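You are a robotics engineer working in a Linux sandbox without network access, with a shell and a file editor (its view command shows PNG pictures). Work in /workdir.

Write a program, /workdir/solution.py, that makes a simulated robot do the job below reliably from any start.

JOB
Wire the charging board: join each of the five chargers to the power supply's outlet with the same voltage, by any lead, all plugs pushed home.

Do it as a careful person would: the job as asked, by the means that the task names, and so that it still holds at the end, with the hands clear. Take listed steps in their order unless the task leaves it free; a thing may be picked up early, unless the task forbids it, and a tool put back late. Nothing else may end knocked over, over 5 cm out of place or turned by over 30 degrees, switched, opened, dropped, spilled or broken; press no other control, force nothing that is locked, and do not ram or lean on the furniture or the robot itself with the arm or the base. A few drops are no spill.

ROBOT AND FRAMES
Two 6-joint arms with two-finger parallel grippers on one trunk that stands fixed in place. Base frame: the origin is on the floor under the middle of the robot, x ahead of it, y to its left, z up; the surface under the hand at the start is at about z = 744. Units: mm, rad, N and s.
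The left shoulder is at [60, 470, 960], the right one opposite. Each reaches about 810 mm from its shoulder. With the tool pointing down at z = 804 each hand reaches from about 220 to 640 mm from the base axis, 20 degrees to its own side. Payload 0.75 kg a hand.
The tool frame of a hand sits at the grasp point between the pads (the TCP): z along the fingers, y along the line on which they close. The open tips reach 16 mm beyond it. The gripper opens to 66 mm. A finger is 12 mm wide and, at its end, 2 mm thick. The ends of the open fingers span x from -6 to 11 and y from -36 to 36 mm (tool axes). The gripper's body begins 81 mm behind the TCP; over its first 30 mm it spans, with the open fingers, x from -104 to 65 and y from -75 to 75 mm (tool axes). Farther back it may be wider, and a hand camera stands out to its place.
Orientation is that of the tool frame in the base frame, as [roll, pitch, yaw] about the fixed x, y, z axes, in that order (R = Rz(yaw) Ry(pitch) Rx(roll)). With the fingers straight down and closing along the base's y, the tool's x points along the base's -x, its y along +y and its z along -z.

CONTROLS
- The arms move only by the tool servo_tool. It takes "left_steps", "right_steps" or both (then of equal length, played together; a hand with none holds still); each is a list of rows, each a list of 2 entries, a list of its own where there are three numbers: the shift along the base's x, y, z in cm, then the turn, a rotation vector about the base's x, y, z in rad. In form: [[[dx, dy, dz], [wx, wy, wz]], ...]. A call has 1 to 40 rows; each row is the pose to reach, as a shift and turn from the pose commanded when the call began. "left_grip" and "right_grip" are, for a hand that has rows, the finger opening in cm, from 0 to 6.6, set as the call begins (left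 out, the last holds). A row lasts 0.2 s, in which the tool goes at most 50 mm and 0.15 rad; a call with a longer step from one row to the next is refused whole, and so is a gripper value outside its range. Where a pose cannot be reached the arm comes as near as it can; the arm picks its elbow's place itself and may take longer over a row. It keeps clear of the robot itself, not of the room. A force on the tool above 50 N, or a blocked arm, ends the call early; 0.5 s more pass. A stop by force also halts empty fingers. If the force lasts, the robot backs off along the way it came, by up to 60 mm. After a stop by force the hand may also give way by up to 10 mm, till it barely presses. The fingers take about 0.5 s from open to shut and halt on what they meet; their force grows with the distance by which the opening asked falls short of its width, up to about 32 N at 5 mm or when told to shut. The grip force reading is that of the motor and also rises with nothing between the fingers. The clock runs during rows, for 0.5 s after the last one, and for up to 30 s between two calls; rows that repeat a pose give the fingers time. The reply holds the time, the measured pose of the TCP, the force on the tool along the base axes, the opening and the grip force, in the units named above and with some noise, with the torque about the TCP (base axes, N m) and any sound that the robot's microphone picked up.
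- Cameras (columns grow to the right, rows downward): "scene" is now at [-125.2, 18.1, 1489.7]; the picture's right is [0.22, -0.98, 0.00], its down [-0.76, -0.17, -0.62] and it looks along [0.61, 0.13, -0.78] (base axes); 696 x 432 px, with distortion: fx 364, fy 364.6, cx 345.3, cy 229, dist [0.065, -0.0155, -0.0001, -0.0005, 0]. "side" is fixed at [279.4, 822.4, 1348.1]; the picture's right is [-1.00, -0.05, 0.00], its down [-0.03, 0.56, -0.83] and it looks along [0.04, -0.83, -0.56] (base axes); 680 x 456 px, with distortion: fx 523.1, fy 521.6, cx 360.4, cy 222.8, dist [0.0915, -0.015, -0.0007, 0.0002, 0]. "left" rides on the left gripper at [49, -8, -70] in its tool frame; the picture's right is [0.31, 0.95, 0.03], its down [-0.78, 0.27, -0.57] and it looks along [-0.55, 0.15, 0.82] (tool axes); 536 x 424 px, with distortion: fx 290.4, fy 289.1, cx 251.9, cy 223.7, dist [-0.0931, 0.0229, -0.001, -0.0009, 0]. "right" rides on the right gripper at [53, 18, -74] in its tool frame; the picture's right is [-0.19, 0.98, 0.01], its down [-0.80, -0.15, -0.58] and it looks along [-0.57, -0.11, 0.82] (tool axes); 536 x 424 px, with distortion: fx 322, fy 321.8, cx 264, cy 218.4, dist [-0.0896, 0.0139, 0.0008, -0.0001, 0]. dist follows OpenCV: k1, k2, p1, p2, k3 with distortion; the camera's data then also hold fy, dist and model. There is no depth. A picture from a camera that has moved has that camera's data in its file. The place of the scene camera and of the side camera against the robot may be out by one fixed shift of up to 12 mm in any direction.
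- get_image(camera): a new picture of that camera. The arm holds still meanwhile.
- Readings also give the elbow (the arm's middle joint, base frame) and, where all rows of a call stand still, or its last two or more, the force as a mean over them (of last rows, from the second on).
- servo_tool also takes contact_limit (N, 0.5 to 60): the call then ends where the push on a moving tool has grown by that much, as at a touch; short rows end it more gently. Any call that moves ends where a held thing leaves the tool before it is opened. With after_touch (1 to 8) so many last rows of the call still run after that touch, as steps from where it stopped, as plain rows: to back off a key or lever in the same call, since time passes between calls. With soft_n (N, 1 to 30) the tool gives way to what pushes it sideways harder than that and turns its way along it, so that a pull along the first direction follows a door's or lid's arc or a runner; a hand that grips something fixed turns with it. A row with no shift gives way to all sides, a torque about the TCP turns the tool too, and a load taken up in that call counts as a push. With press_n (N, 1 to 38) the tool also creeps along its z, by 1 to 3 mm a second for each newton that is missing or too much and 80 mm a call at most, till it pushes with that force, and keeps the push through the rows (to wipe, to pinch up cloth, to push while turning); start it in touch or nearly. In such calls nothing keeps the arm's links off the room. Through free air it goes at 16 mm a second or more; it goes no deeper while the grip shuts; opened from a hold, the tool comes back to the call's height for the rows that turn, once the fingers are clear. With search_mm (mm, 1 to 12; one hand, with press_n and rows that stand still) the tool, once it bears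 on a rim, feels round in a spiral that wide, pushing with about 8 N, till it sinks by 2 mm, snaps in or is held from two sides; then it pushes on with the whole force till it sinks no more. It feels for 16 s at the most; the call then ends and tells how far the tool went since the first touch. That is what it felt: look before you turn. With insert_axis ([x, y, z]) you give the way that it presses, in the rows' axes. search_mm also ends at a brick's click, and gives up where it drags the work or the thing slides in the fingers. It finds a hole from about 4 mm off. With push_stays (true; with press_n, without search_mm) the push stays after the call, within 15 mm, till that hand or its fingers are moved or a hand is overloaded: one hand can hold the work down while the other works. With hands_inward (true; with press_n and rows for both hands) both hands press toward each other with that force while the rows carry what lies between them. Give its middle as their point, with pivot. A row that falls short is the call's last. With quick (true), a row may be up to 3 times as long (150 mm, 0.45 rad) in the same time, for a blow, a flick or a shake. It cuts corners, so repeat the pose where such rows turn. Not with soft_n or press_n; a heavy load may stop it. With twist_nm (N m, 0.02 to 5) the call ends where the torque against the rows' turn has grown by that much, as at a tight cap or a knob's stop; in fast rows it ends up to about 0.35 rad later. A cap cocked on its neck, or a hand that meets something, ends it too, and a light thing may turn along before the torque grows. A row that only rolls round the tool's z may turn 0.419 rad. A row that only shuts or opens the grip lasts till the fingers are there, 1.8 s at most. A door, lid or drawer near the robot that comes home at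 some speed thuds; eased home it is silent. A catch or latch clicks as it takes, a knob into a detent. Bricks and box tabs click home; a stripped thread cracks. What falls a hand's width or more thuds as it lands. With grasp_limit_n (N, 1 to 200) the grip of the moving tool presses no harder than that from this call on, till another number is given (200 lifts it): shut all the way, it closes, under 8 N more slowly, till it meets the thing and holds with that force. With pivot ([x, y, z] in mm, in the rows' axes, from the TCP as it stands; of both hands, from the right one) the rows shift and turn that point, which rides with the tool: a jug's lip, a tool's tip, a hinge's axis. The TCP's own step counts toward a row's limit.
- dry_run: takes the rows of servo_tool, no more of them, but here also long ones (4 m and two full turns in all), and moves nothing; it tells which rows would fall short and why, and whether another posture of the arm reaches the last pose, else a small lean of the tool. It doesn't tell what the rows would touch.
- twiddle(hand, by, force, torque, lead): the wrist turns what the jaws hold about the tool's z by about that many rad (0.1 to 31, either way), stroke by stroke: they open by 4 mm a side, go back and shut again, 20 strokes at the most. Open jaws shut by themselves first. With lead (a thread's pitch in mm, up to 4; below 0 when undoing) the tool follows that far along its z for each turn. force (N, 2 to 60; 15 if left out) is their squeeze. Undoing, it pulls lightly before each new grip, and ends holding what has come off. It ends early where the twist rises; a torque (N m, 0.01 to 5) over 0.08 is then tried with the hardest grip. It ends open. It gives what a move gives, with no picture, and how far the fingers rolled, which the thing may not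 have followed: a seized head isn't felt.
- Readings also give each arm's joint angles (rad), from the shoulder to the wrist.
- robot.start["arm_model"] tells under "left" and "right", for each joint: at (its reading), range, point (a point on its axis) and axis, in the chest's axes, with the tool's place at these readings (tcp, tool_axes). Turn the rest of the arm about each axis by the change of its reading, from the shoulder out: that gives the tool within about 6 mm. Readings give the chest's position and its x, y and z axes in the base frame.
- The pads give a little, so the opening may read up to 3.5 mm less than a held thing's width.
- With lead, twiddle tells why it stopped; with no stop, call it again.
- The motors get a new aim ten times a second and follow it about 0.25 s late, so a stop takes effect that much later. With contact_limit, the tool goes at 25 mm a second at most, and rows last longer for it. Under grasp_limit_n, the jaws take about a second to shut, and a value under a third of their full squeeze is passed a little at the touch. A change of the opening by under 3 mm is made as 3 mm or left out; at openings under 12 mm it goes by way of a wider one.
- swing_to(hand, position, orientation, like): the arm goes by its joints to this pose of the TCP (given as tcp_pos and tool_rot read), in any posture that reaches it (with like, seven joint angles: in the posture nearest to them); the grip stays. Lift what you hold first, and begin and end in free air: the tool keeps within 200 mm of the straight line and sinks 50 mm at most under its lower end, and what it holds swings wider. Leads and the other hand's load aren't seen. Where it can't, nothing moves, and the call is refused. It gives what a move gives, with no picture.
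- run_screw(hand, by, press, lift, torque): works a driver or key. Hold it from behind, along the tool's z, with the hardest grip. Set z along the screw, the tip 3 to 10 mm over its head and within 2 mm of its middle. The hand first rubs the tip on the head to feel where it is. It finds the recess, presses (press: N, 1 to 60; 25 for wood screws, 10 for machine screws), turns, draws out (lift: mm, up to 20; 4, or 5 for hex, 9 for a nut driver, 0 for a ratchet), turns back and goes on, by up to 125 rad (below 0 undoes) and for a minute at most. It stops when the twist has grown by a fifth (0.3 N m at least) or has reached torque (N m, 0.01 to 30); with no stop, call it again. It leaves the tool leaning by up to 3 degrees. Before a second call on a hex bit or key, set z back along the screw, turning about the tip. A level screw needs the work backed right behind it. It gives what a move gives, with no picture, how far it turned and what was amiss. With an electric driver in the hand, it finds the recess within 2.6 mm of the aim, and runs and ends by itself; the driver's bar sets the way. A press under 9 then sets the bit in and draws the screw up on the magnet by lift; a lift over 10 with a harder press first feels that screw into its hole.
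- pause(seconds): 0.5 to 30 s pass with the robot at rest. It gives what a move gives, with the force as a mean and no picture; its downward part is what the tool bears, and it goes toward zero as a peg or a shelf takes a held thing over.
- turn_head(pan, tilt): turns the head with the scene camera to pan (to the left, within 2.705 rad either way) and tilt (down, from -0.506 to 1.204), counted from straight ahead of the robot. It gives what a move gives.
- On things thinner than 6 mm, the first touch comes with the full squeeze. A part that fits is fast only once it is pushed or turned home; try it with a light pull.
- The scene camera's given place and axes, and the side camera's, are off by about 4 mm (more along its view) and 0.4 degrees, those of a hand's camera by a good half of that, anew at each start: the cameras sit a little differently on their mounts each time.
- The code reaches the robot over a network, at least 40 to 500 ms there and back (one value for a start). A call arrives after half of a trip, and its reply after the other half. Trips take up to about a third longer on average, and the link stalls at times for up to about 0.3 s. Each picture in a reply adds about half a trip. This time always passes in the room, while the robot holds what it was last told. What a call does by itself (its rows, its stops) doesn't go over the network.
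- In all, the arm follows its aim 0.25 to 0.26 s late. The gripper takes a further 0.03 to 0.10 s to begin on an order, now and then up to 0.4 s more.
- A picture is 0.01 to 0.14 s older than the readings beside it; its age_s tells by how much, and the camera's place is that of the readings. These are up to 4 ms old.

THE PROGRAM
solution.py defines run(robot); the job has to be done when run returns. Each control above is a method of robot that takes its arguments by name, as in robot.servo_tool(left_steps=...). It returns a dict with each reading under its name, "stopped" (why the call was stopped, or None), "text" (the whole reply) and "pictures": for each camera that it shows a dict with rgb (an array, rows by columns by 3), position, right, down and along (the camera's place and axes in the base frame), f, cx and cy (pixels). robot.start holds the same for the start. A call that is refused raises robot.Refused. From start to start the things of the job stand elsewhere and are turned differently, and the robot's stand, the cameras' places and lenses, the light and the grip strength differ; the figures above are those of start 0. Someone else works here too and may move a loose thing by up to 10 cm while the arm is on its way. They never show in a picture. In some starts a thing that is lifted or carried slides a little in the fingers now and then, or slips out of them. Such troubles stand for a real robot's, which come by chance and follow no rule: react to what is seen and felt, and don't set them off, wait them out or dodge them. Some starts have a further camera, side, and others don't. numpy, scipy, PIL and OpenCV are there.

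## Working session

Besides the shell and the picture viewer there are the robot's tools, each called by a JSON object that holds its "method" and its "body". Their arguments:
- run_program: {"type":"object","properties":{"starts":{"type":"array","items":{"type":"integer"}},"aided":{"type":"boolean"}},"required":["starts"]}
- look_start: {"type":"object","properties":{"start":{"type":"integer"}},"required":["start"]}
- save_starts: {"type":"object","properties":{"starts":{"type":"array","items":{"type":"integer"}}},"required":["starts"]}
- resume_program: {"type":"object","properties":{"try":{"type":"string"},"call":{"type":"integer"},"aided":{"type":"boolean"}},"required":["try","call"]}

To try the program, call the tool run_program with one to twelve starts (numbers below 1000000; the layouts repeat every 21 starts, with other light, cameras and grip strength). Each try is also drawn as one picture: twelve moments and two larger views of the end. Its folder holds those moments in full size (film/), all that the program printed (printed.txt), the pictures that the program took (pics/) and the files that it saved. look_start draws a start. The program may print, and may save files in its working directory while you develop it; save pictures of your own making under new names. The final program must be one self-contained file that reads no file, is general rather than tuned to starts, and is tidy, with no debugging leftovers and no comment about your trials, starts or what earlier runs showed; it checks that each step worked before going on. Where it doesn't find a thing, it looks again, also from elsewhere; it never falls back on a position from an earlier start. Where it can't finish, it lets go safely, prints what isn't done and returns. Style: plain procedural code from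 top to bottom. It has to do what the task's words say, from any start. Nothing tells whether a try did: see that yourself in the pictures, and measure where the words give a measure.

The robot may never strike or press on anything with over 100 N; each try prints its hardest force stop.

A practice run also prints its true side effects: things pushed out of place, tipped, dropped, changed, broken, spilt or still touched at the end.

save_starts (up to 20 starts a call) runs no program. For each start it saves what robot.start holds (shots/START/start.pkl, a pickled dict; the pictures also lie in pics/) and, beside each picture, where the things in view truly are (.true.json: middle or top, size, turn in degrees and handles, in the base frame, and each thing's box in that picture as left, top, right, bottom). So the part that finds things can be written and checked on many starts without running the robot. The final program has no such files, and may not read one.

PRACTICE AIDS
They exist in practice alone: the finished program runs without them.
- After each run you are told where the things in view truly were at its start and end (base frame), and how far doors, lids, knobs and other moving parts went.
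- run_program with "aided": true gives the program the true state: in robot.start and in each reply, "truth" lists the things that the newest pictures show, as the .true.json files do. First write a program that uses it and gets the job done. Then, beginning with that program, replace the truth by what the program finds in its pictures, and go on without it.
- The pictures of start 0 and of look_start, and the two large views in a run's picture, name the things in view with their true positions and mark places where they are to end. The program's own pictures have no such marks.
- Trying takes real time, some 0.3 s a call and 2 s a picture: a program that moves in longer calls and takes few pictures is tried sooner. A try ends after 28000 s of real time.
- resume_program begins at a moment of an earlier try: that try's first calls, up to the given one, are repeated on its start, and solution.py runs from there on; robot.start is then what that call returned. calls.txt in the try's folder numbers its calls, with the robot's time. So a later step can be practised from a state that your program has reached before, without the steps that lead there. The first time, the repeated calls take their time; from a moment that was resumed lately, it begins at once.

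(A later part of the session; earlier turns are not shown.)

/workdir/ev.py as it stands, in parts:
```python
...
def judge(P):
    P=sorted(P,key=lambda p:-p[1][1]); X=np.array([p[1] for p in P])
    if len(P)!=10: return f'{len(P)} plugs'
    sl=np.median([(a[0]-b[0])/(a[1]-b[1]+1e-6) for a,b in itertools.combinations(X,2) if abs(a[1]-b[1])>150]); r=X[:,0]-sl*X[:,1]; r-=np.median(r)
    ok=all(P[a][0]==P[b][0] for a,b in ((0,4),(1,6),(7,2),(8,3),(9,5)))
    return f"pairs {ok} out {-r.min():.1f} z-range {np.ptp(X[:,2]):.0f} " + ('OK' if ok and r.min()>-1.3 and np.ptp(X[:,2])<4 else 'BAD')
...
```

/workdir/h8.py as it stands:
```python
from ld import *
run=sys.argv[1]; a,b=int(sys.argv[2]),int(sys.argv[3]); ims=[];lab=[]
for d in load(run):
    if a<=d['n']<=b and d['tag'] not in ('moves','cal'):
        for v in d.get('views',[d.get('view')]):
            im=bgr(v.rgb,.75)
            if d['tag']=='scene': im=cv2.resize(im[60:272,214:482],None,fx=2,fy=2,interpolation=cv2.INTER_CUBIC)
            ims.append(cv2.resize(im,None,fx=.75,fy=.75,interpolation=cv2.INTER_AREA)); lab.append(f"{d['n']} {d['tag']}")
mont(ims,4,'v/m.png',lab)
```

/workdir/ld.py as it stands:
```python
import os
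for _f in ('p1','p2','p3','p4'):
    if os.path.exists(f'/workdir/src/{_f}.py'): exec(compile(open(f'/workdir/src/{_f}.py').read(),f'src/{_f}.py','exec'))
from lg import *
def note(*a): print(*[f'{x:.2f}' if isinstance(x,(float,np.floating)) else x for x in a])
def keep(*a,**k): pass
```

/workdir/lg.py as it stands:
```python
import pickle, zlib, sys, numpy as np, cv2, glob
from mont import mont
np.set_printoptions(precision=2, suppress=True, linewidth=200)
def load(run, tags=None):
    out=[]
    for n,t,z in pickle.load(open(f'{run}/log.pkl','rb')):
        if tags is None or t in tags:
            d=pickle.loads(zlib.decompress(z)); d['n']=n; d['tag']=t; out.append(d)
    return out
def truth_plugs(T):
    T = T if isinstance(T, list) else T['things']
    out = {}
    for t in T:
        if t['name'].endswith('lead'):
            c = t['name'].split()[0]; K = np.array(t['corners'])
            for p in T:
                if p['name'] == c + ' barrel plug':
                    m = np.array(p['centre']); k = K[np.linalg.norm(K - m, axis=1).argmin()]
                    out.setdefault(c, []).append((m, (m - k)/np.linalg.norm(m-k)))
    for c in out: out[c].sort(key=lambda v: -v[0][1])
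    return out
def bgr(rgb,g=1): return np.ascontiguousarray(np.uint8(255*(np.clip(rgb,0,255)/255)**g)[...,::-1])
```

{"method": "run_program", "body": {"starts": [43,48,49,51,53,57,58,59]}}

```text
start 43: the program ran to its end; ended at 851 s after 515 calls; force stops 0; side effects: none; picture: runs/018_start43/film.png
truly, at the start (base frame, mm): black lead middle [296.0, -139.0, 743.0]; black barrel plug middle [259.0, 74.0, 747.0], turned -136.0 degrees; black barrel plug middle [276.0, -355.0, 747.0], turned -116.0 degrees; red lead middle [387.0, -152.0, 744.0]; red barrel plug middle [338.0, 56.0, 747.0], turned 158.0 degrees; red barrel plug middle [363.0, -340.0, 747.0], turned -150.0 degrees; white lead middle [415.0, -207.0, 745.0]; white barrel plug middle [373.0, -26.0, 747.0], turned 145.0 degrees; white barrel plug middle [404.0, -417.0, 747.0], turned -42.0 degrees; blue lead middle [428.0, -94.0, 743.0]; blue barrel plug middle [413.0, 126.0, 747.0], turned 174.0 degrees; blue barrel plug middle [443.0, -314.0, 747.0], turned 25.0 degrees; yellow lead middle [498.0, -221.0, 743.0]; yellow barrel plug middle [457.0, -8.0, 747.0], turned -121.0 degrees; yellow barrel plug middle [486.0, -439.0, 747.0], turned 12.0 degrees; insert box middle [316.0, -454.0, 762.0], turned -45.0 degrees
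truly, at the end (base frame, mm): black lead middle [415.0, -146.0, 758.0]; black barrel plug middle [517.0, -35.0, 777.0], turned -83.0 degrees; black barrel plug middle [522.0, -263.0, 776.0], turned 128.0 degrees; red lead middle [417.0, -80.0, 758.0]; red barrel plug middle [514.0, 47.0, 776.0], turned 93.0 degrees; red barrel plug middle [521.0, -193.0, 776.0], turned 49.0 degrees; white lead middle [428.0, -286.0, 756.0]; white barrel plug middle [519.0, -153.0, 776.0], turned 47.0 degrees; white barrel plug middle [526.0, -413.0, 776.0], turned 91.0 degrees; blue lead middle [429.0, -22.0, 761.0]; blue barrel plug middle [512.0, 136.0, 776.0], turned 118.0 degrees; blue barrel plug middle [517.0, -114.0, 777.0], turned -17.0 degrees; yellow lead middle [426.0, -211.0, 756.0]; yellow barrel plug middle [517.0, -74.0, 777.0], turned 7.0 degrees; yellow barrel plug middle [524.0, -338.0, 776.0], turned 93.0 degrees; insert box middle [315.0, -540.0, 762.0], turned -97.0 degrees

start 48: the program ran to its end; ended at 867 s after 546 calls; force stops 0; side effects: none; picture: runs/018_start48/film.png
truly, at the start (base frame, mm): black lead middle [255.0, -85.0, 739.0]; black barrel plug middle [336.0, 105.0, 742.0], turned 112.0 degrees; black barrel plug middle [225.0, -299.0, 742.0], turned -35.0 degrees; red lead middle [408.0, -103.0, 740.0]; red barrel plug middle [359.0, 89.0, 743.0], turned 154.0 degrees; red barrel plug middle [420.0, -314.0, 742.0], turned 175.0 degrees; white lead middle [350.0, -224.0, 739.0]; white barrel plug middle [345.0, -11.0, 742.0], turned 142.0 degrees; white barrel plug middle [296.0, -414.0, 742.0], turned -84.0 degrees; blue lead middle [392.0, -242.0, 739.0]; blue barrel plug middle [376.0, -25.0, 742.0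], turned -164.0 degrees; blue barrel plug middle [416.0, -460.0, 742.0], turned 74.0 degrees; yellow lead middle [406.0, -164.0, 740.0]; yellow barrel plug middle [461.0, 45.0, 742.0], turned 140.0 degrees; yellow barrel plug middle [375.0, -380.0, 742.0], turned -79.0 degrees; insert box middle [331.0, -538.0, 758.0], turned -105.0 degrees
truly, at the end (base frame, mm): black lead middle [377.0, -123.0, 752.0]; black barrel plug middle [490.0, -16.0, 771.0], turned 87.0 degrees; black barrel plug middle [466.0, -250.0, 771.0], turned 48.0 degrees; red lead middle [391.0, -306.0, 757.0]; red barrel plug middle [470.0, -212.0, 771.0], turned 65.0 degrees; red barrel plug middle [443.0, -473.0, 771.0], turned -96.0 degrees; white lead middle [369.0, -203.0, 752.0]; white barrel plug middle [481.0, -101.0, 770.0], turned 176.0 degrees; white barrel plug middle [458.0, -324.0, 771.0], turned 86.0 degrees; blue lead middle [400.0, -254.0, 759.0]; blue barrel plug middle [478.0, -137.0, 771.0], turned 128.0 degrees; blue barrel plug middle [451.0, -399.0, 771.0], turned 88.0 degrees; yellow lead middle [407.0, -78.0, 752.0]; yellow barrel plug middle [499.0, 73.0, 771.0], turned 180.0 degrees; yellow barrel plug middle [474.0, -176.0, 771.0], turned 175.0 degrees; insert box middle [331.0, -538.0, 758.0], turned -105.0 degrees

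start 49: the program ran to its end; ended at 899 s after 496 calls; force stops 0; side effects: none; picture: runs/018_start49/film.png
truly, at the start (base frame, mm): black lead middle [331.0, 82.0, 750.0]; black barrel plug middle [288.0, 295.0, 753.0], turned 146.0 degrees; black barrel plug middle [325.0, -136.0, 753.0], turned -65.0 degrees; red lead middle [412.0, 92.0, 749.0]; red barrel plug middle [414.0, 312.0, 753.0], turned -171.0 degrees; red barrel plug middle [408.0, -129.0, 753.0], turned 39.0 degrees; white lead middle [371.0, -20.0, 749.0]; white barrel plug middle [380.0, 199.0, 753.0], turned 131.0 degrees; white barrel plug middle [363.0, -240.0, 753.0], turned -56.0 degrees; blue lead middle [441.0, -35.0, 749.0]; blue barrel plug middle [425.0, 183.0, 753.0], turned 158.0 degrees; blue barrel plug middle [413.0, -245.0, 753.0], turned -43.0 degrees; yellow lead middle [465.0, 36.0, 750.0]; yellow barrel plug middle [440.0, 251.0, 753.0], turned 141.0 degrees; yellow barrel plug middle [482.0, -177.0, 753.0], turned -51.0 degrees; insert box middle [345.0, -343.0, 768.0], turned -84.0 degrees
truly, at the end (base frame, mm): black lead middle [419.0, 3.0, 765.0]; black barrel plug middle [515.0, 127.0, 783.0], turned -91.0 degrees; black barrel plug middle [528.0, -102.0, 782.0], turned -110.0 degrees; red lead middle [430.0, -50.0, 761.0]; red barrel plug middle [516.0, 88.0, 783.0], turned -21.0 degrees; red barrel plug middle [532.0, -177.0, 782.0], turned -175.0 degrees; white lead middle [416.0, 82.0, 764.0]; white barrel plug middle [510.0, 208.0, 782.0], turned -148.0 degrees; white barrel plug middle [523.0, -32.0, 782.0], turned -89.0 degrees; blue lead middle [434.0, -119.0, 763.0]; blue barrel plug middle [521.0, 9.0, 783.0],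 turned 91.0 degrees; blue barrel plug middle [536.0, -252.0, 782.0], turned -148.0 degrees; yellow lead middle [453.0, 128.0, 774.0]; yellow barrel plug middle [505.0, 297.0, 782.0], turned 162.0 degrees; yellow barrel plug middle [519.0, 48.0, 782.0], turned 99.0 degrees; left case latch middle [554.0, -599.0, 959.0], turned to 85.0 degrees (shut 0.0, open 85.0)
truly, parts that move: left case latch turns from 0 (shut) to 85 (open) degrees: 85 at the start, 85 to 85 on the way, 85 at the end

start 51: the program ran to its end; ended at 1122 s after 606 calls; force stops 0; side effects: none; picture: runs/018_start51/film.png
truly, at the start (base frame, mm): black lead middle [265.0, -201.0, 748.0]; black barrel plug middle [254.0, 18.0, 752.0], turned -115.0 degrees; black barrel plug middle [250.0, -421.0, 752.0], turned -59.0 degrees; red lead middle [330.0, -36.0, 748.0]; red barrel plug middle [372.0, 166.0, 752.0], turned 116.0 degrees; red barrel plug middle [309.0, -244.0, 752.0], turned -82.0 degrees; white lead middle [395.0, -149.0, 750.0]; white barrel plug middle [357.0, 48.0, 752.0], turned 142.0 degrees; white barrel plug middle [323.0, -350.0, 752.0], turned -75.0 degrees; blue lead middle [417.0, -110.0, 748.0]; blue barrel plug middle [430.0, 110.0, 752.0], turned -128.0 degrees; blue barrel plug middle [398.0, -330.0, 752.0], turned 51.0 degrees; yellow lead middle [436.0, -254.0, 748.0]; yellow barrel plug middle [457.0, -37.0, 752.0], turned 132.0 degrees; yellow barrel plug middle [397.0, -468.0, 752.0], turned -1.0 degrees; insert box middle [350.0, -479.0, 767.0], turned -91.0 degrees
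truly, at the end (base frame, mm): black lead middle [388.0, -160.0, 763.0]; black barrel plug middle [502.0, -56.0, 781.0], turned 167.0 degrees; black barrel plug middle [481.0, -285.0, 781.0], turned -179.0 degrees; red lead middle [400.0, -92.0, 766.0]; red barrel plug middle [509.0, 24.0, 781.0], turned 90.0 degrees; red barrel plug middle [488.0, -215.0, 782.0], turned -161.0 degrees; white lead middle [391.0, -222.0, 762.0]; white barrel plug middle [498.0, -96.0, 782.0], turned 124.0 degrees; white barrel plug middle [475.0, -360.0, 782.0], turned 85.0 degrees; blue lead middle [408.0, -3.0, 761.0]; blue barrel plug middle [518.0, 113.0, 782.0], turned 123.0 degrees; blue barrel plug middle [495.0, -136.0, 782.0], turned -160.0 degrees; yellow lead middle [391.0, -290.0, 764.0]; yellow barrel plug middle [491.0, -176.0, 782.0], turned 85.0 degrees; yellow barrel plug middle [468.0, -434.0, 782.0], turned 85.0 degrees; insert box middle [340.0, -482.0, 767.0], turned -87.0 degrees

start 53: the program ran to its end; ended at 731 s after 439 calls; force stops 0; side effects: none; picture: runs/018_start53/film.png
truly, at the start (base frame, mm): black lead middle [273.0, 47.0, 738.0]; black barrel plug middle [251.0, 265.0, 742.0], turned 170.0 degrees; black barrel plug middle [316.0, -168.0, 742.0], turned -43.0 degrees; red lead middle [371.0, 64.0, 738.0]; red barrel plug middle [286.0, 256.0, 742.0], turned 134.0 degrees; red barrel plug middle [342.0, -134.0, 742.0], turned -51.0 degrees; white lead middle [377.0, 132.0, 738.0]; white barrel plug middle [363.0, 328.0, 742.0], turned 115.0 degrees; white barrel plug middle [392.0, -70.0, 742.0], turned -67.0 degrees; blue lead middle [409.0, 132.0, 738.0]; blue barrel plug middle [415.0, 345.0, 742.0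], turned 115.0 degrees; blue barrel plug middle [454.0, -81.0, 742.0], turned -157.0 degrees; yellow lead middle [433.0, 125.0, 739.0]; yellow barrel plug middle [480.0, 312.0, 742.0], turned 115.0 degrees; yellow barrel plug middle [472.0, -78.0, 744.0], turned 131.0 degrees; insert box middle [443.0, -210.0, 758.0], turned -122.0 degrees
truly, at the end (base frame, mm): black lead middle [423.0, 82.0, 753.0]; black barrel plug middle [512.0, 207.0, 771.0], turned -164.0 degrees; black barrel plug middle [538.0, -21.0, 771.0], turned -85.0 degrees; red lead middle [415.0, 160.0, 752.0]; red barrel plug middle [503.0, 287.0, 771.0], turned -83.0 degrees; red barrel plug middle [530.0, 51.0, 771.0], turned 93.0 degrees; white lead middle [446.0, -56.0, 751.0]; white barrel plug middle [526.0, 89.0, 771.0], turned -110.0 degrees; white barrel plug middle [555.0, -170.0, 771.0], turned -172.0 degrees; blue lead middle [439.0, 29.0, 751.0]; blue barrel plug middle [517.0, 168.0, 771.0], turned -135.0 degrees; blue barrel plug middle [547.0, -95.0, 771.0], turned -120.0 degrees; yellow lead middle [417.0, 228.0, 754.0]; yellow barrel plug middle [493.0, 377.0, 771.0], turned -85.0 degrees; yellow barrel plug middle [521.0, 129.0, 771.0], turned 123.0 degrees; lock cylinder middle [342.0, 566.0, 759.0], turned -84.0 degrees

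start 57: the program ran to its end; ended at 1306 s after 596 calls; force stops 0; side effects: none; picture: runs/018_start57/film.png
truly, at the start (base frame, mm): black lead middle [267.0, 34.0, 748.0]; black barrel plug middle [264.0, 246.0, 751.0], turned -119.0 degrees; black barrel plug middle [311.0, -170.0, 751.0], turned -108.0 degrees; red lead middle [388.0, 89.0, 748.0]; red barrel plug middle [368.0, 302.0, 751.0], turned 28.0 degrees; red barrel plug middle [362.0, -117.0, 751.0], turned -48.0 degrees; white lead middle [361.0, 16.0, 748.0]; white barrel plug middle [341.0, 225.0, 751.0], turned -148.0 degrees; white barrel plug middle [336.0, -201.0, 751.0], turned -119.0 degrees; blue lead middle [485.0, 26.0, 748.0]; blue barrel plug middle [470.0, 241.0, 751.0], turned -122.0 degrees; blue barrel plug middle [451.0, -190.0, 751.0], turned -78.0 degrees; yellow lead middle [432.0, -82.0, 748.0]; yellow barrel plug middle [426.0, 127.0, 751.0], turned 159.0 degrees; yellow barrel plug middle [457.0, -288.0, 751.0], turned -136.0 degrees; insert box middle [284.0, -335.0, 767.0], turned -67.0 degrees
truly, at the end (base frame, mm): black lead middle [407.0, 2.0, 767.0]; black barrel plug middle [503.0, 106.0, 781.0], turned -177.0 degrees; black barrel plug middle [497.0, -123.0, 781.0], turned -139.0 degrees; red lead middle [404.0, 61.0, 762.0]; red barrel plug middle [505.0, 187.0, 781.0], turned -176.0 degrees; red barrel plug middle [499.0, -52.0, 782.0], turned 18.0 degrees; white lead middle [403.0, -127.0, 763.0]; white barrel plug middle [500.0, -13.0, 781.0], turned -93.0 degrees; white barrel plug middle [494.0, -273.0, 781.0], turned 141.0 degrees; blue lead middle [406.0, 156.0, 761.0]; blue barrel plug middle [507.0, 277.0,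 780.0], turned -174.0 degrees; blue barrel plug middle [501.0, 27.0, 781.0], turned -147.0 degrees; yellow lead middle [404.0, -66.0, 759.0]; yellow barrel plug middle [502.0, 66.0, 781.0], turned -169.0 degrees; yellow barrel plug middle [495.0, -198.0, 781.0], turned 151.0 degrees; left case latch middle [517.0, -664.0, 957.0], turned to 85.0 degrees (shut 0.0, open 85.0)
truly, parts that move: left case latch turns from 0 (shut) to 85 (open) degrees: 85 at the start, 85 to 85 on the way, 85 at the end

start 58: the program ran to its end; ended at 1042 s after 608 calls; force stops 0; side effects: none; picture: runs/018_start58/film.png
truly, at the start (base frame, mm): black lead middle [296.0, -133.0, 735.0]; black barrel plug middle [330.0, 75.0, 738.0], turned 121.0 degrees; black barrel plug middle [301.0, -352.0, 738.0], turned -109.0 degrees; red lead middle [388.0, 38.0, 735.0]; red barrel plug middle [366.0, 240.0, 738.0], turned 127.0 degrees; red barrel plug middle [390.0, -179.0, 738.0], turned -21.0 degrees; white lead middle [369.0, -85.0, 736.0]; white barrel plug middle [349.0, 124.0, 739.0], turned 128.0 degrees; white barrel plug middle [357.0, -304.0, 738.0], turned -178.0 degrees; blue lead middle [457.0, -86.0, 737.0]; blue barrel plug middle [479.0, 128.0, 738.0], turned 156.0 degrees; blue barrel plug middle [474.0, -299.0, 738.0], turned 136.0 degrees; yellow lead middle [477.0, -33.0, 735.0]; yellow barrel plug middle [488.0, 164.0, 738.0], turned 94.0 degrees; yellow barrel plug middle [465.0, -246.0, 738.0], turned 42.0 degrees; square spindle middle [339.0, 432.0, 752.0], turned -93.0 degrees
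truly, at the end (base frame, mm): black lead middle [410.0, -205.0, 748.0]; black barrel plug middle [512.0, -73.0, 767.0], turned -111.0 degrees; black barrel plug middle [498.0, -334.0, 767.0], turned 89.0 degrees; red lead middle [417.0, 14.0, 749.0]; red barrel plug middle [524.0, 126.0, 767.0], turned -144.0 degrees; red barrel plug middle [511.0, -110.0, 768.0], turned 14.0 degrees; white lead middle [410.0, -62.0, 750.0]; white barrel plug middle [519.0, 42.0, 767.0], turned 90.0 degrees; white barrel plug middle [506.0, -184.0, 767.0], turned 162.0 degrees; blue lead middle [427.0, 84.0, 747.0]; blue barrel plug middle [528.0, 216.0, 767.0], turned -156.0 degrees; blue barrel plug middle [515.0, -34.0, 767.0], turned -96.0 degrees; yellow lead middle [422.0, -120.0, 748.0]; yellow barrel plug middle [517.0, 5.0, 768.0], turned 86.0 degrees; yellow barrel plug middle [501.0, -258.0, 767.0], turned 111.0 degrees; left case latch middle [545.0, -667.0, 976.0], turned to 85.0 degrees (shut 0.0, open 85.0)
truly, parts that move: left case latch turns from 0 (shut) to 85 (open) degrees: 85 at the start, 85 to 85 on the way, 85 at the end

start 59: the program ran to its end; ended at 1094 s after 616 calls; force stops 0; side effects: none; picture: runs/018_start59/film.png
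truly, at the start (base frame, mm): black lead middle [351.0, 16.0, 748.0]; black barrel plug middle [353.0, 236.0, 749.0], turned 37.0 degrees; black barrel plug middle [344.0, -204.0, 750.0], turned -93.0 degrees; red lead middle [339.0, -59.0, 751.0]; red barrel plug middle [306.0, 151.0, 749.0], turned 120.0 degrees; red barrel plug middle [328.0, -274.0, 749.0], turned -145.0 degrees; white lead middle [469.0, 3.0, 748.0]; white barrel plug middle [489.0, 193.0, 751.0], turned 144.0 degrees; white barrel plug middle [431.0, -210.0, 750.0], turned 171.0 degrees; blue lead middle [419.0, -27.0, 746.0]; blue barrel plug middle [403.0, 187.0, 749.0], turned -141.0 degrees; blue barrel plug middle [375.0, -240.0, 749.0], turned 43.0 degrees; yellow lead middle [479.0, -64.0, 748.0]; yellow barrel plug middle [478.0, 155.0, 755.0], turned -9.0 degrees; yellow barrel plug middle [460.0, -283.0, 749.0], turned -2.0 degrees; insert box middle [399.0, -391.0, 764.0], turned -64.0 degrees
truly, at the end (base frame, mm): black lead middle [409.0, -87.0, 760.0]; black barrel plug middle [521.0, 18.0, 779.0], turned 85.0 degrees; black barrel plug middle [501.0, -210.0, 779.0], turned -85.0 degrees; red lead middle [417.0, -6.0, 764.0]; red barrel plug middle [528.0, 99.0, 779.0], turned 152.0 degrees; red barrel plug middle [507.0, -140.0, 779.0], turned -15.0 degrees; white lead middle [462.0, 22.0, 766.0]; white barrel plug middle [534.0, 187.0, 779.0], turned -127.0 degrees; white barrel plug middle [514.0, -61.0, 779.0], turned 135.0 degrees; blue lead middle [411.0, -211.0, 756.0]; blue barrel plug middle [511.0, -100.0, 780.0], turned -24.0 degrees; blue barrel plug middle [489.0, -360.0, 779.0], turned 88.0 degrees; yellow lead middle [424.0, -163.0, 760.0]; yellow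 barrel plug middle [518.0, -22.0, 779.0], turned -95.0 degrees; yellow barrel plug middle [495.0, -285.0, 779.0], turned 108.0 degrees; left case latch middle [539.0, -676.0, 982.0], turned to 85.0 degrees (shut 0.0, open 85.0)
truly, parts that move: left case latch turns from 0 (shut) to 85 (open) degrees: 85 at the start, 85 to 85 on the way, 85 at the end
```

```bash
cd /workdir; ls runs/018_start43; cat > jd.py <<'E'
import sys
from ev import judge
for l in sys.stdin:
    w=l.split()
    if not w: continue
    v=list(map(float,w[1:])); P=[('krwby'[k//2],v[3*k:3*k+3]) for k in range(len(v)//3)]
    print(w[0],judge(P))
E
python3 jd.py <<'E'
43 517 -35 777 522 -263 776 514 47 776 521 -193 776 519 -153 776 526 -413 776 512 136 776 517 -114 777 517 -74 777 524 -338 776
48 490 -16 771 466 -250 771 470 -212 771 443 -473 771 481 -101 770 458 -324 771 478 -137 771 451 -399 771 499 73 771 474 -176 771
49 515 127 783 528 -102 782 516 88 783 532 -177 782 510 208 782 523 -32 782 521 9 783 536 -252 782 505 297 782 519 48 782
51 502 -56 781 481 -285 781 509 24 781 488 -215 782 498 -96 782 475 -360 782 518 113 782 495 -136 782 491 -176 782 468 -434 782
53 512 207 771 538 -21 771 503 287 771 530 51 771 526 89 771 555 -170 771 517 168 771 547 -95 771 493 377 771 521 129 771
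57 503 106 781 497 -123 781 505 187 781 499 -52 782 500 -13 781 494 -273 781 507 277 780 501 27 781 502 66 781 495 -198 781
58 512 -73 767 498 -334 767 524 126 767 511 -110 768 519 42 767 506 -184 767 528 216 767 515 -34 767 517 5 768 501 -258 767
59 521 18 779 501 -210 779 528 99 779 507 -140 779 534 187 779 514 -61 779 511 -100 780 489 -360 779 518 -22 779 495 -285 779
E
python3 ev.py runs/018_start* | cut -c1-420
```

```text
calls.txt
film
film.png
log.pkl
notes.txt
pics
printed.txt
solution.py
43 pairs True out 1.2 z-range 1 OK
48 pairs True out 0.4 z-range 1 OK
49 pairs True out 0.8 z-range 1 OK
51 pairs True out 0.4 z-range 1 OK
53 pairs True out 0.2 z-range 0 OK
57 pairs True out 0.4 z-range 2 OK
58 pairs True out 1.1 z-range 1 OK
59 pairs True out 1.2 z-range 1 OK
== runs/018_start43 steps 12 gaps [] forces  20 16 20 20 20 28 12 20 16 20
  [235] PLUG white to 5 [57.66 -31.41 122.02] yaw 1.57 score 0.58 | hold right direct False behind -1.50 room [12. 0.5] lean 0.40 roll 0.00 flip 0 merit 0.00 | closed 10.70 [8.99 0. 9.57] hover 2.24 lateral 1.63 | lay at [-65. -31.41 100.] 0
  [268] PLUG white to 5 [53.62 -31.41 120.1] yaw 1.57 score 0.68 | hold right direct False behind 1 room [12. 1.] lean 0.40 roll 0.00 flip 0 merit 0.00 | closed 10.70 [7.82 0. 14.94] hover 5.70 lateral 2.60 | lay at [-80. -31.41 100.] 0
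  [499] seat 9 white 0.98 [0.01 -0.27 1.44] [-1. 3. 1.18] 0.72 | closed 10.70 [2.83 0. 10.39] hover 30.01 lateral 0.11 | push 32 [-0.03 0.72 -11.18] 10.70 [-29.8 -2.4 1.9] | 
== runs/018_start48 steps 13 gaps [] forces  20 28 24 24 24 24 24 28 32 28
  [42] PLUG yellow to 0 [217.5 -29.77 47.22] yaw 1.05 score 0.94 | hold left direct True behind 1 room [12. 12.] lean 0.40 roll -0.30 flip 0 merit -0.75 | closed 10.20 [1.81 0. 16.76] hover 5.58 lateral 6.03 | lay at [265. -29.77 70.] 0
  [186] PLUG blue to 3 [134.06 -29.77 148.82] yaw 1.40 score 0.68 | hold right direct False behind -1.50 room [2. 3.5] lean 0.40 roll -0.00 flip 0 merit 0.00 | closed 9.90 [12.02 0. 16.04] hover 7.99 lateral 2.43 | lay at [70. -29.77 175.] 0
  [287] PLUG red to 5 [76.4 -29.77 142.56] yaw 1.40 score 1.19 | fit 0.92 moved [-2.74 1.32 3.41] dyaw 0.03 pitch -0.10 | hold right direct False behind 46 room [5. 6.5] lean 0.40 roll -0.00 flip 0 merit 0.00 | closed 1.80 [-34.36 -0. 28.8] hover 3.48 lateral 3.40 | lay at [-5. -29.77 175.] 0
  [437] PLUG white to 2 [189.57 -29.77 174.95] yaw 1.57 score 0.31 | fit 0.46 moved [-4.82 7.32 0.47] dyaw 0.12 pitch -0.01 | hold right direct True behind 1 room [12. 12.] lean 0.40 roll 0.00 flip 0 merit 0.00 | closed 10.20 [4.79 0. 11.66] hover 1.24 lateral 0.38 | front [0.08 -0.74 2.32] 10.10 [-6.1 -5.9 1.4] | ['heard: snap', 'stop 4 (right hand): the arm was blocked; the commanded pose is now the m | push 32 [-0
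== runs/018_start49 steps 12 gaps [] forces  20 16 20 16 16 16 24 24 16 16
  [83] PLUG yellow to 4 [-114.04 -31.33 74.29] yaw -1.40 score 1.21 | hold left direct False behind 46 room [8.5 12.] lean 0.55 roll 0.00 flip 0 merit -0.21 | closed 2.40 [-36.15 -0. 36.04] hover 1.91 lateral -1.69 | lay at [-20. -31.33 70.] 0
  [182] PLUG red to 3 [144.96 -31.33 116.95] yaw 1.57 score 1.31 | hold left direct False behind 30 room [12. 12.] lean 0.40 roll 0.00 flip 0 merit 0.00 | closed 4.00 [-25.1 0. 24.02] hover 1.45 lateral -2.05 | lay at [100. -31.33 55.] -0.50
  [458] seat 0 yellow 0.99 [0. 0. 0.64] [-1.5 3. 0.] 0.90 | closed 10.80 [1.2 -0. 10.02] hover 28.60 lateral -0.03 | push 32 [0.79 -0.26 -8.86] 10.80 [-35.1 2. 7.8]
== runs/018_start51 steps 15 gaps [] forces  16 16 24 24 20 20 16 20 16 20
  [160] PLUG white to 3 [132.83 -31.64 161.71] yaw 1.40 score 0.34 | hold right direct False behind 54 room [8.5 7.] lean 0.40 roll -0.00 flip 0 merit 0.00 | closed 2.80 [-44.77 -0. 33.31] hover 2.28 lateral 1.41 | lay at [100. -31.64 100.] 0
  [266] PLUG yellow to 5 [56.51 -31.64 61.37] yaw 1.05 score 0.91 | hold right direct False behind 70 room [12. 12.] lean 0.40 roll 0.00 flip 0 merit -0.24 | closed 2.20 [-59.17 -0. 39.18] hover 2.05 lateral 0.79 | lay at [-50. -31.64 70.] 0
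  [293] PLUG yellow to 5 [4.1 -31.64 39.17] yaw 1.05 score 0.63 | hold right direct False behind 38 room [12. 12.] lean 0.28 roll -0.15 flip 0 merit -0.34 | closed 2.30 [-30.81 -0. 20.94] hover 2.27 lateral -2.38 | lay at [-50. -31.64 70.] 0
  [324] PLUG yellow to 5 [-17.2 -31.64 29.45] yaw 0.70 score 0.99 | hold right direct False behind 38 room [12. 12.] lean 0.40 roll 0.00 flip 0 merit -0.27 | closed 1.90 [-32.29 0. 27.1] hover 2.08 lateral 5.00 | lay at [-50. -31.64 70.] 0.50
  [355] PLUG yellow to 5 [-28.85 -31.64 24.52] yaw 0.70 score 0.80 | hold right direct False behind 38 room [12. 12.] lean 0.40 roll 0.00 flip 0 merit -0.27 | closed 2.00 [-30.35 0. 26.08] hover 1.95 lateral 1.74 | lay at [-35. -31.64 70.] -0.50
  [587] seat 8 white 0.99 [0.08 1.07 0.11] [1. 2.5 0.] 0.76 | closed 10.90 [0.16 0. 10.91] hover 29.54 lateral 0.42 | push 32 [0.77 -0.4 -9.86] 10.90 [-34.3 -1. 3.7]
== runs/018_start53 steps 10 gaps [] forces  24 16 24 20 20 20 20 20 20 20
== runs/018_start57 steps 14 gaps [] forces  20 24 24 24 24 28 24 24 24 28
  [234] PLUG white to 5 [47.15 -31.3 170.55] yaw 1.40 score 0.92 | hold right direct True behind 1 room [12. 12.] lean 0.40 roll -0.00 flip 0 merit -0.20 | closed 10.80 [3.66 0. 12.89] hover 1.65 lateral 0.35 | front [-1.47 0.43 1.93] 10.80 [3.3 2.6 0.1] | ['heard: snap', 'stop 4 (right hand): the arm was blocked; the commanded pose is now the m | push 28 [-0.18 -0.78 -10.28] 10.80 [-5.5 -4.2 4.2] | SEATED 5
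  [313] PLUG red to 6 [-156.07 -31.3 140.62] yaw -1.92 score 0.94 | hold right direct False behind 1 room [5.5 0.] lean 0.40 roll 0.00 flip 0 merit -0.11 | closed 0.00 [5.01 0. 24.88] hover 12.31 lateral 0.50
  [417] sweep
  [434] PLUG red to 6 [-156.01 -31.3 138.62] yaw -1.57 score 1.04 | hold right direct False behind 6 room [7. 0.] lean 0.40 roll 0.00 flip 0 merit -0.04 | closed 11.00 [0.13 -0. 17.67] hover 4.36 lateral -1.23 | lay at [-125. -31.3 190.] 0
  [461] PLUG red to 6 [-150.77 -31.3 164.78] yaw -1.75 score 1.08 | hold right direct False behind 1 room [12. 2.] lean 0.40 roll 0.00 flip 0 merit 0.00 | closed 10.80 [0.78 0. 11.36] hover 1.92 lateral -0.76 | lay at [-110. -31.3 205.] 0
  [485] PLUG red to 6 [-153.35 -31.3 184.71] yaw -1.92 score 0.78 | hold right direct True behind 1 room [12. 12.] lean 0.40 roll 0.00 flip 0 merit -0.21 | closed 14.20 [3.06 0. 11.12] hover 1.29 lateral 0.33
  [545] seat 0 blue 0.99 [0.02 0.53 0.37] [0. 3. 0.] 0.91 | closed 10.80 [0.57 -0. 9.68] hover 28.00 lateral -0.21 | push 32 [-1.47 -1.12 -9.07] 10.80 [-36.4 4.3 3.8]
  [580] seat 9 white 0.98 [0.02 0.8 0.9] [1. 3. 0.] 0.75 | closed 10.80 [0.55 0. 10.57] hover 28.81 lateral 0.08 | push 32 [0.73 -0.73 -8.98] 10.80 [-38.1 -4.5 3.6] | 
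== runs/018_start58 steps 15 gaps [] forces  24 20 36 20 32 20 24 24 20
  [50] PLUG yellow to 0 [193.45 -30.14 51.19] yaw 2.62 score 0.86 | hold left direct False behind 1 room [12. 12.] lean 0.40 roll 0.00 flip 3.14 merit -0.42 | closed 10.40 [7.16 -0. 11.17] hover 0.92 lateral -2.70 | lay at [220. -30.14 100.] -0.50
  [77] PLUG blue to 0 [159.05 -30.14 57.24] yaw 1.22 score 1.00 | hold left direct True behind 1 room [12. 12.] lean 0.40 roll -0.30 flip 0 merit -0.47 | closed 11.20 [2.53 0. 16.98] hover 5.03 lateral 1.95 | lay at [265. -30.14 55.] 0
  [141] PLUG blue to 4 [-119.18 -30.14 53.34] yaw -1.92 score 0.95 | hold right direct True behind 1 room [12. 12.] lean 0.40 roll 0.30 flip 0 merit -1.02 | closed 10.40 [1.9 -0. 16.37] hover 3.80 lateral -1.27 | lay at [-35. -30.14 190.] 0.50
  [171] PLUG blue to 4 [-69.84 -30.14 206.4] yaw -1.75 score 1.02 | hold right direct True behind 1 room [12. 12.] lean 0.40 roll 0.00 flip 0 merit -0.36 | closed 10.40 [3.48 -0. 12.36] hover 0.97 lateral -0.32 | front [-1.16 -1.35 3.4] 10.10 [4.3 5.2 -3.4] | ['heard: snap'] | push 28 [0.06 0.35 -9.4] 10.10 [-28.2 -3.7 -0.1] | ['stop 1 (right hand): the arm was blocked; the commanded pose is now the measured one'] | 
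  [245] PLUG yellow to 3 [146.04 -30.14 144.63] yaw 1.92 score 0.88 | hold right direct False behind 70 room [12. 5.5] lean 0.40 roll 0.00 flip 0 merit -0.22 | closed 2.50 [-57.21 0. 38.88] hover 2.85 lateral 0.66 | lay at [70. -30.14 85.] -1.60
  [276] PLUG yellow to 3 [88.37 -30.14 67.21] yaw 0.17 score 0.74 | fit 0.97 moved [-4.68 0.84 2.62] dyaw -0.08 pitch -0.10 | hold left direct True behind 1 room [12. 12.] lean 0.40 roll 0.00 flip 0 merit -0.22 | closed 10.40 [3.32 0. 9.81] hover 1.86 lateral 2.14 | front [-0.33 -0.27 2.44] 10.40 [6. -7.3 -3.8] | push 28 [1.73 1.49 -6.39] 10.10 [-27.2 3.8 0.9] | ['stop 4 (left hand): the arm was blocked; the commande
  [351] PLUG black to 5 [38.78 -30.14 198.6] yaw 1.40 score 0.96 | hold right direct True behind 1 room [12. 12.] lean 0.40 roll 0.00 flip 0 merit -0.05 | closed 10.10 [4.63 -0. 12.67] hover 1.30 lateral -0.82 | front [-0.13 -0.69 3.79] 10.10 [-7.9 -8.8 2.] | ['heard: snap', 'stop 4 (right hand): the arm was blocked; the commanded pose is now the m | push 32 [-0.03 -1.36 -8.77] 10.10 [-4.7 -6.8 -0.9] | SEATED 5
  [426] PLUG red to 6 [-152.05 -30.14 137.6] yaw -1.40 score 1.23 | hold right direct False behind 62 room [2.5 4.] lean 0.40 roll 0.00 flip 0 merit 0.00 | closed 2.20 [-53.41 -0. 36.05] hover 2.37 lateral -0.71 | lay at [-155. -30.14 85.] 0
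  [591] seat 9 black 0.98 [0.01 0.26 0.1] [-0.5 2.5 0.] 0.80 | closed 10.40 [1.23 0. 10.7] hover 27.90 lateral 0.15 | push 32 [0.09 -0.63 -8.86] 10.40 [-37.7 -1.2 3.9] | 
== runs/018_start59 steps 16 gaps [] forces  16 16 20 20 16 20 20 20 20 20
  [48] PLUG white to 0 [254.25 -31.3 57.09] yaw 0.87 score 0.86 | hold left direct True behind 1 room [12. 12.] lean 0.40 roll 0.00 flip 0 merit 0.00 | closed 10.80 [2.58 0. 11.62] hover 2.27 lateral 0.14 | front [1.01 0.2 2.41] 10.80 [-1.4 0.5 2.4] | push 16 [1.45 -0.77 -0.61] 10.80 [-24.4 7.6 5.7] | FAILED | front [-0.15 2.74 3.2] 10.80 [-6.7 3.3 1.9] | ['heard: snap'] | push 16 [-0.55 2.96 -8.81] 10.80 [-14.9 4. -
  [169] PLUG yellow to 3 [-42.53 -31.3 99.63] yaw 1.57 score 0.23 | fit 0.21 moved [2.6 -5.41 -0.01] dyaw -0.19 pitch 0.01
  [179] PLUG yellow to 3 [166.16 -31.3 77.56] yaw 1.40 score 0.24 | hold left direct False behind 1 room [12. 0.] lean 0.28 roll 0.00 flip 0 merit -0.29 | closed 10.80 [2.63 0. 12.68] hover 1.75 lateral 0.87 | lay at [85. -31.3 145.] 0
  [286] PLUG blue to 5 [57.29 -31.3 152.44] yaw 1.57 score 0.36 | fit 0.47 moved [2.78 3.01 1.27] dyaw -0.01 pitch -0.00 | hold right direct False behind 1 room [12. 0.] lean 0.40 roll 0.00 flip 0 merit 0.00 | closed 10.80 [3.2 0. 11.03] hover 0.84 lateral 0.04 | lay at [-35. -31.3 220.] 0
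  [317] PLUG blue to 5 [61.45 -31.3 150.8] yaw 1.57 score 0.37 | fit 0.50 moved [2.27 -1.83 0.49] dyaw 0.01 pitch -0.00 | hold right direct False behind 1 room [12. 0.] lean 0.40 roll 0.00 flip 0 merit 0.00 | closed 11.00 [3.77 0. 11.78] hover 1.24 lateral 0.87 | lay at [-35. -31.3 220.] 0
  [346] PLUG blue to 5 [61.45 -31.3 150.8] yaw 1.75 score 0.41 | fit 0.57 moved [2.76 -2.03 0.3] dyaw -0.15 pitch -0.00 | hold right direct False behind 1 room [12. 0.] lean 0.40 roll 0.00 flip 0 merit 0.00 | closed 11.30 [4.03 0. 11.78] hover 0.94 lateral 1.20 | lay at [-35. -31.3 220.] 0
  [374] PLUG blue to 5 [59.63 -31.3 148.63] yaw 1.75 score 0.41 | hold right direct False behind 1 room [12. 0.] lean 0.40 roll 0.00 flip 0 merit 0.00 | closed 11.00 [6.06 0. 14.8] hover 3.93 lateral 2.38 | lay at [-35. -31.3 220.] 0
```

```bash
cd /workdir && cat > j5.py <<'E'
from ld import *
for run in sys.argv[1:]:
    T=load('runs/'+run,['scene'])[-1]['truth']; T=T if isinstance(T,list) else T['things']
    P=sorted([t for t in T if 'barrel' in t['name']],key=lambda t:-t['centre'][1]); X=np.array([p['centre'] for p in P])
    sl=np.median([(a[0]-b[0])/(a[1]-b[1]+1e-6) for a,b in itertools.combinations(X,2) if abs(a[1]-b[1])>150]); r=X[:,0]-sl*X[:,1]; r-=np.median(r)
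    print(run,r,X[:,2]-np.median(X[:,2]))
    if run==sys.argv[1]:
        for p in P: print(p)
E
python3 j5.py 016_start{5,2,8,10,12,14} | cut -c1-220; cat h7.py; python3 h7.py runs/018_start59 298 316 | cut -c1-200
```

```text
016_start5 [-0.15  0.01  0.13  0.55 -0.02 -0.72 -1.18  0.03 -0.01  0.08] [0. 0. 0. 0. 0. 0. 0. 0. 0. 0.]
{'name': 'yellow barrel plug', 'centre': [495.0, 360.0, 770.0], 'size': [12.0, 12.0, 46.0], 'yaw': -83.0, 'tilt': 90, 'foot_top_z': [764.0, 777.0]}
{'name': 'white barrel plug', 'centre': [506.0, 270.0, 770.0], 'size': [12.0, 12.0, 46.0], 'yaw': 141.0, 'tilt': 90, 'foot_top_z': [764.0, 776.0]}
{'name': 'red barrel plug', 'centre': [516.0, 188.0, 770.0], 'size': [12.0, 12.0, 46.0], 'yaw': -166.0, 'tilt': 91, 'foot_top_z': [764.0, 776.0]}
{'name': 'blue barrel plug', 'centre': [521.0, 150.0, 770.0], 'size': [12.0, 12.0, 46.0], 'yaw': 147.0, 'tilt': 90, 'foot_top_z': [764.0, 776.0]}
{'name': 'yellow barrel plug', 'centre': [525.0, 112.0, 770.0], 'size': [12.0, 12.0, 46.0], 'yaw': -179.0, 'tilt': 91, 'foot_top_z': [764.0, 776.0]}
{'name': 'black barrel plug', 'centre': [529.0, 73.0, 770.0], 'size': [12.0, 12.0, 46.0], 'yaw': 104.0, 'tilt': 91, 'foot_top_z': [763.0, 777.0]}
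{'name': 'white barrel plug', 'centre': [533.0, 36.0, 770.0], 'size': [12.0, 12.0, 46.0], 'yaw': 94.0, 'tilt': 90, 'foot_top_z': [763.0, 777.0]}
{'name': 'red barrel plug', 'centre': [543.0, -37.0, 770.0], 'size': [12.0, 12.0, 46.0], 'yaw': 97.0, 'tilt': 91, 'foot_top_z': [761.0, 778.0]}
{'name': 'blue barrel plug', 'centre': [552.0, -112.0, 770.0], 'size': [12.0, 12.0, 46.0], 'yaw': 169.0, 'tilt': 91, 'foot_top_z': [763.0, 776.0]}
{'name': 'black barrel plug', 'centre': [561.0, -186.0, 770.0], 'size': [12.0, 12.0, 46.0], 'yaw': -179.0, 'tilt': 91, 'foot_top_z': [763.0, 776.0]}
016_start2 [-0.03  0.56 -0.8   0.02 -0.25  0.47 -0.8  -0.02  0.14  0.21] [0. 0. 1. 1. 1. 0. 1. 0. 0. 0.]
016_start8 [ 0.03 -0.03  0.72 -0.21 -0.04  0.14  0.31 -0.03  0.42 -0.03] [0. 0. 0. 0. 0. 0. 1. 0. 0. 0.]
016_start10 [-0.12 -0.17  0.29  0.02 -0.25  0.48  0.21  0.24 -0.02 -0.22] [0. 0. 0. 0. 0. 0. 1. 0. 0. 0.]
016_start12 [ 0.33 -0.13  0.03 -0.52 -0.06  0.45 -0.03  0.38  0.1  -0.18] [ 0.5 -0.5 -0.5 -0.5 -0.5  0.5 -0.5  0.5  0.5  0.5]
016_start14 [-0.82  0.16  0.53 -0.1   0.27 -0.27  0.1  -0.42  0.23 -0.2 ] [ 0.  0.  0.  0.  0.  0.  1.  0.  0. -1.]
from h3 import *
d=load(sys.argv[1],['moves'])[0]
for m in d['moves']:
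    if int(sys.argv[2])<=m['n']<=int(sys.argv[3]): print(m['n'],m['h'],len(m['rows']),10*m['rows'][-1,0],np.array(m['tcp_pos']),np.delete(m['joint angles'],2),m['ft_force'],m['torque'],m['opening'],(m['stopped'] or '')[:40])
298 right 1 [-1.33  0.22 -0.53] [390.3   7.7 781.4] [ 0.87  0.81  1.33  0.45  0.7  -0.93] [-6.0, -6.7, 1.7] [-0.02, -0.08, 0.02] 19.2 
299 right 1 [ 5.03 -2.72 10.47] [389.2   7.5 780.4] [ 0.87  0.81  1.33  0.46  0.69 -0.95] [6.6, 8.4, -3.7] [-0.06, 0.05, 0.06] 19.2 
300 right 1 [5.23 3.17 5.69] [391.9   7.6 782.1] [ 0.87  0.81  1.33  0.46  0.69 -0.94] [-1.3, -1.3, -4.0] [0.04, -0.03, -0.01] 19.2 
301 right 1 [-6.03 -0.22 -8.59] [391.8   6.8 782. ] [ 0.87  0.81  1.33  0.45  0.69 -0.94] [-0.4, -2.3, -0.2] [-0.02, 0.06, 0.04] 19.2 
302 right 5 [ -2.28   0.23 -23.48] [391.    7.6 766.8] [ 0.87  0.84  1.33  0.47  0.67 -0.96] [-5.1, -6.7, 3.3] [-0.16, 0.08, 0.02] 19.0 
304 right 3 [0. 0. 0.] [391.5   7.8 766.7] [ 0.87  0.84  1.33  0.46  0.67 -0.96] [-5.8, -7.3, 2.9] [0.03, 0.01, 0.02] 10.8 
305 right 4 [  3.59 -33.3   17.56] [390.  -22.  774.2] [ 0.83  0.76  1.47  0.5   0.63 -1.04] [5.8, 7.2, -4.0] [0.03, 0.06, 0.0] 10.8 
306 right 6 [ 2.11  2.7  56.27] [391.  -21.7 824. ] [ 0.83  0.67  1.44  0.45  0.74 -0.95] [-0.6, -1.4, -4.6] [0.1, -0.07, -0.01] 10.8 
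308 right 4 [-1.61  0.35 30.37] [392.4 -22.2 852.2] [ 0.83  0.62  1.42  0.42  0.8  -0.92] [1.5, -0.5, -6.1] [0.08, -0.05, 0.0] 10.8 
309 right 11 [-87.08 -59.65  -4.35] [388.3 -32.8 855.6] [ 0.82  0.57  1.51  0.43  0.74 -0.94] [-2.2, -2.7, -1.8] [0.11, -0.11, 0.04] 10.8 stopped in row 3 (right hand): the force
310 right 10 [-79.32 -47.99   1.35] [387.  -34.7 853.9] [ 0.82  0.56  1.53  0.44  0.72 -0.95] [-1.2, -1.1, -2.3] [0.12, -0.09, 0.0] 10.8 stopped in row 2 (right hand): the force
311 right 9 [  1.28  44.11 -73.03] [386.    3.6 778.1] [ 0.87  0.81  1.35  0.46  0.69 -0.94] [-5.4, -6.7, 2.7] [0.0, -0.06, -0.01] 10.8 
312 right 3 [  4.37   3.64 -10.44] [390.5   8.  769.4] [ 0.87  0.84  1.32  0.46  0.68 -0.96] [-4.5, -5.9, 2.3] [-0.03, 0.04, 0.01] 10.8 
313 right 3 [0. 0. 0.] [390.2   8.9 769.3] [ 0.87  0.84  1.32  0.47  0.68 -0.97] [-4.1, -4.5, 1.7] [-0.08, 0.1, 0.05] 20.9 
314 right 5 [  2.36 -21.07  50.72] [391.8  -7.4 809.4] [ 0.85  0.73  1.38  0.45  0.73 -0.96] [6.1, 7.4, -2.7] [0.08, -0.03, -0.04] 20.9 
315 right 4 [-4.15  5.92 99.74] [389.7  -5.6 904.7] [ 0.85  0.59  1.29  0.38  0.95 -0.84] [0.8, -0.9, -3.7] [0.05, -0.02, 0.01] 20.9 
316 right 23 [ -54.81 -509.88  110.14] [ 334.5 -507.8 1029.5] [-0.2  -0.39  2.08  0.09  1.27 -0.23] [-0.1, -0.3, -4.3] [0.06, -0.03, 0.04] 20.9 
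```

```bash
cd /workdir && python3 - <<'E'
from ld import *
for run in sorted(glob.glob('runs/018*')):
    for m in load(run,['moves'])[0]['moves']:
        if m['stopped'] and 'blocked' not in m['stopped']: print(run[9:],m['n'],len(m['rows']),10*m['rows'][-1,0],m['tcp_pos'],m['ft_force'],m['stopped'][:18], m['stopped'][29:100])
print(m0:=[m['stopped'] for m in load('runs/018_start59',['moves'])[0]['moves'] if m['n']==309])
E
python3 h8.py runs/018_start59 286 340
```

```text
start43 258 10 [ 24.95 -98.62  -3.38] [413.6, -110.7, 849.0] [-2.3, 0.3, -3.3] stopped in row 6 ( : the force on the tool changed by as much as was asked; the commanded 
start43 259 7 [ 19.08 -68.5   -2.76] [413.5, -118.6, 844.7] [-4.2, -4.6, -0.5] stopped in row 3 ( : the force on the tool changed by as much as was asked; the commanded 
start59 309 11 [-87.08 -59.65  -4.35] [388.3, -32.8, 855.6] [-2.2, -2.7, -1.8] stopped in row 3 ( : the force on the tool changed by as much as was asked; the commanded 
start59 310 10 [-79.32 -47.99   1.35] [387.0, -34.7, 853.9] [-1.2, -1.1, -2.3] stopped in row 2 ( : the force on the tool changed by as much as was asked; the commanded 
start59 338 11 [-88.17 -58.42  -6.37] [387.0, -29.5, 858.6] [-2.6, -1.6, -1.6] stopped in row 3 ( : the force on the tool changed by as much as was asked; the commanded 
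start59 339 10 [-77.95 -51.17  -1.58] [386.1, -30.7, 856.6] [-2.7, -1.0, -2.5] stopped in row 2 ( : the force on the tool changed by as much as was asked; the commanded 
start59 366 11 [-89.92 -59.9   -6.05] [387.5, -29.1, 859.6] [-2.3, -1.9, -2.7] stopped in row 3 ( : the force on the tool changed by as much as was asked; the commanded 
start59 367 10 [-78.4  -51.47  -2.53] [385.8, -30.0, 857.1] [-3.1, -1.4, -2.4] stopped in row 2 ( : the force on the tool changed by as much as was asked; the commanded 
start59 395 11 [-96.67 -54.47  -4.72] [403.7, -34.5, 856.8] [-1.5, -2.5, -2.7] stopped in row 3 ( : the force on the tool changed by as much as was asked; the commanded 
start59 396 11 [-94.57 -46.02   0.3 ] [403.5, -36.9, 853.8] [-2.2, -0.7, -2.2] stopped in row 2 ( : the force on the tool changed by as much as was asked; the commanded 
["stopped in row 3 (right hand): the force on the tool changed by as much as was asked; the commanded pose now lies on the row's line, as far along as the tool got"]
```

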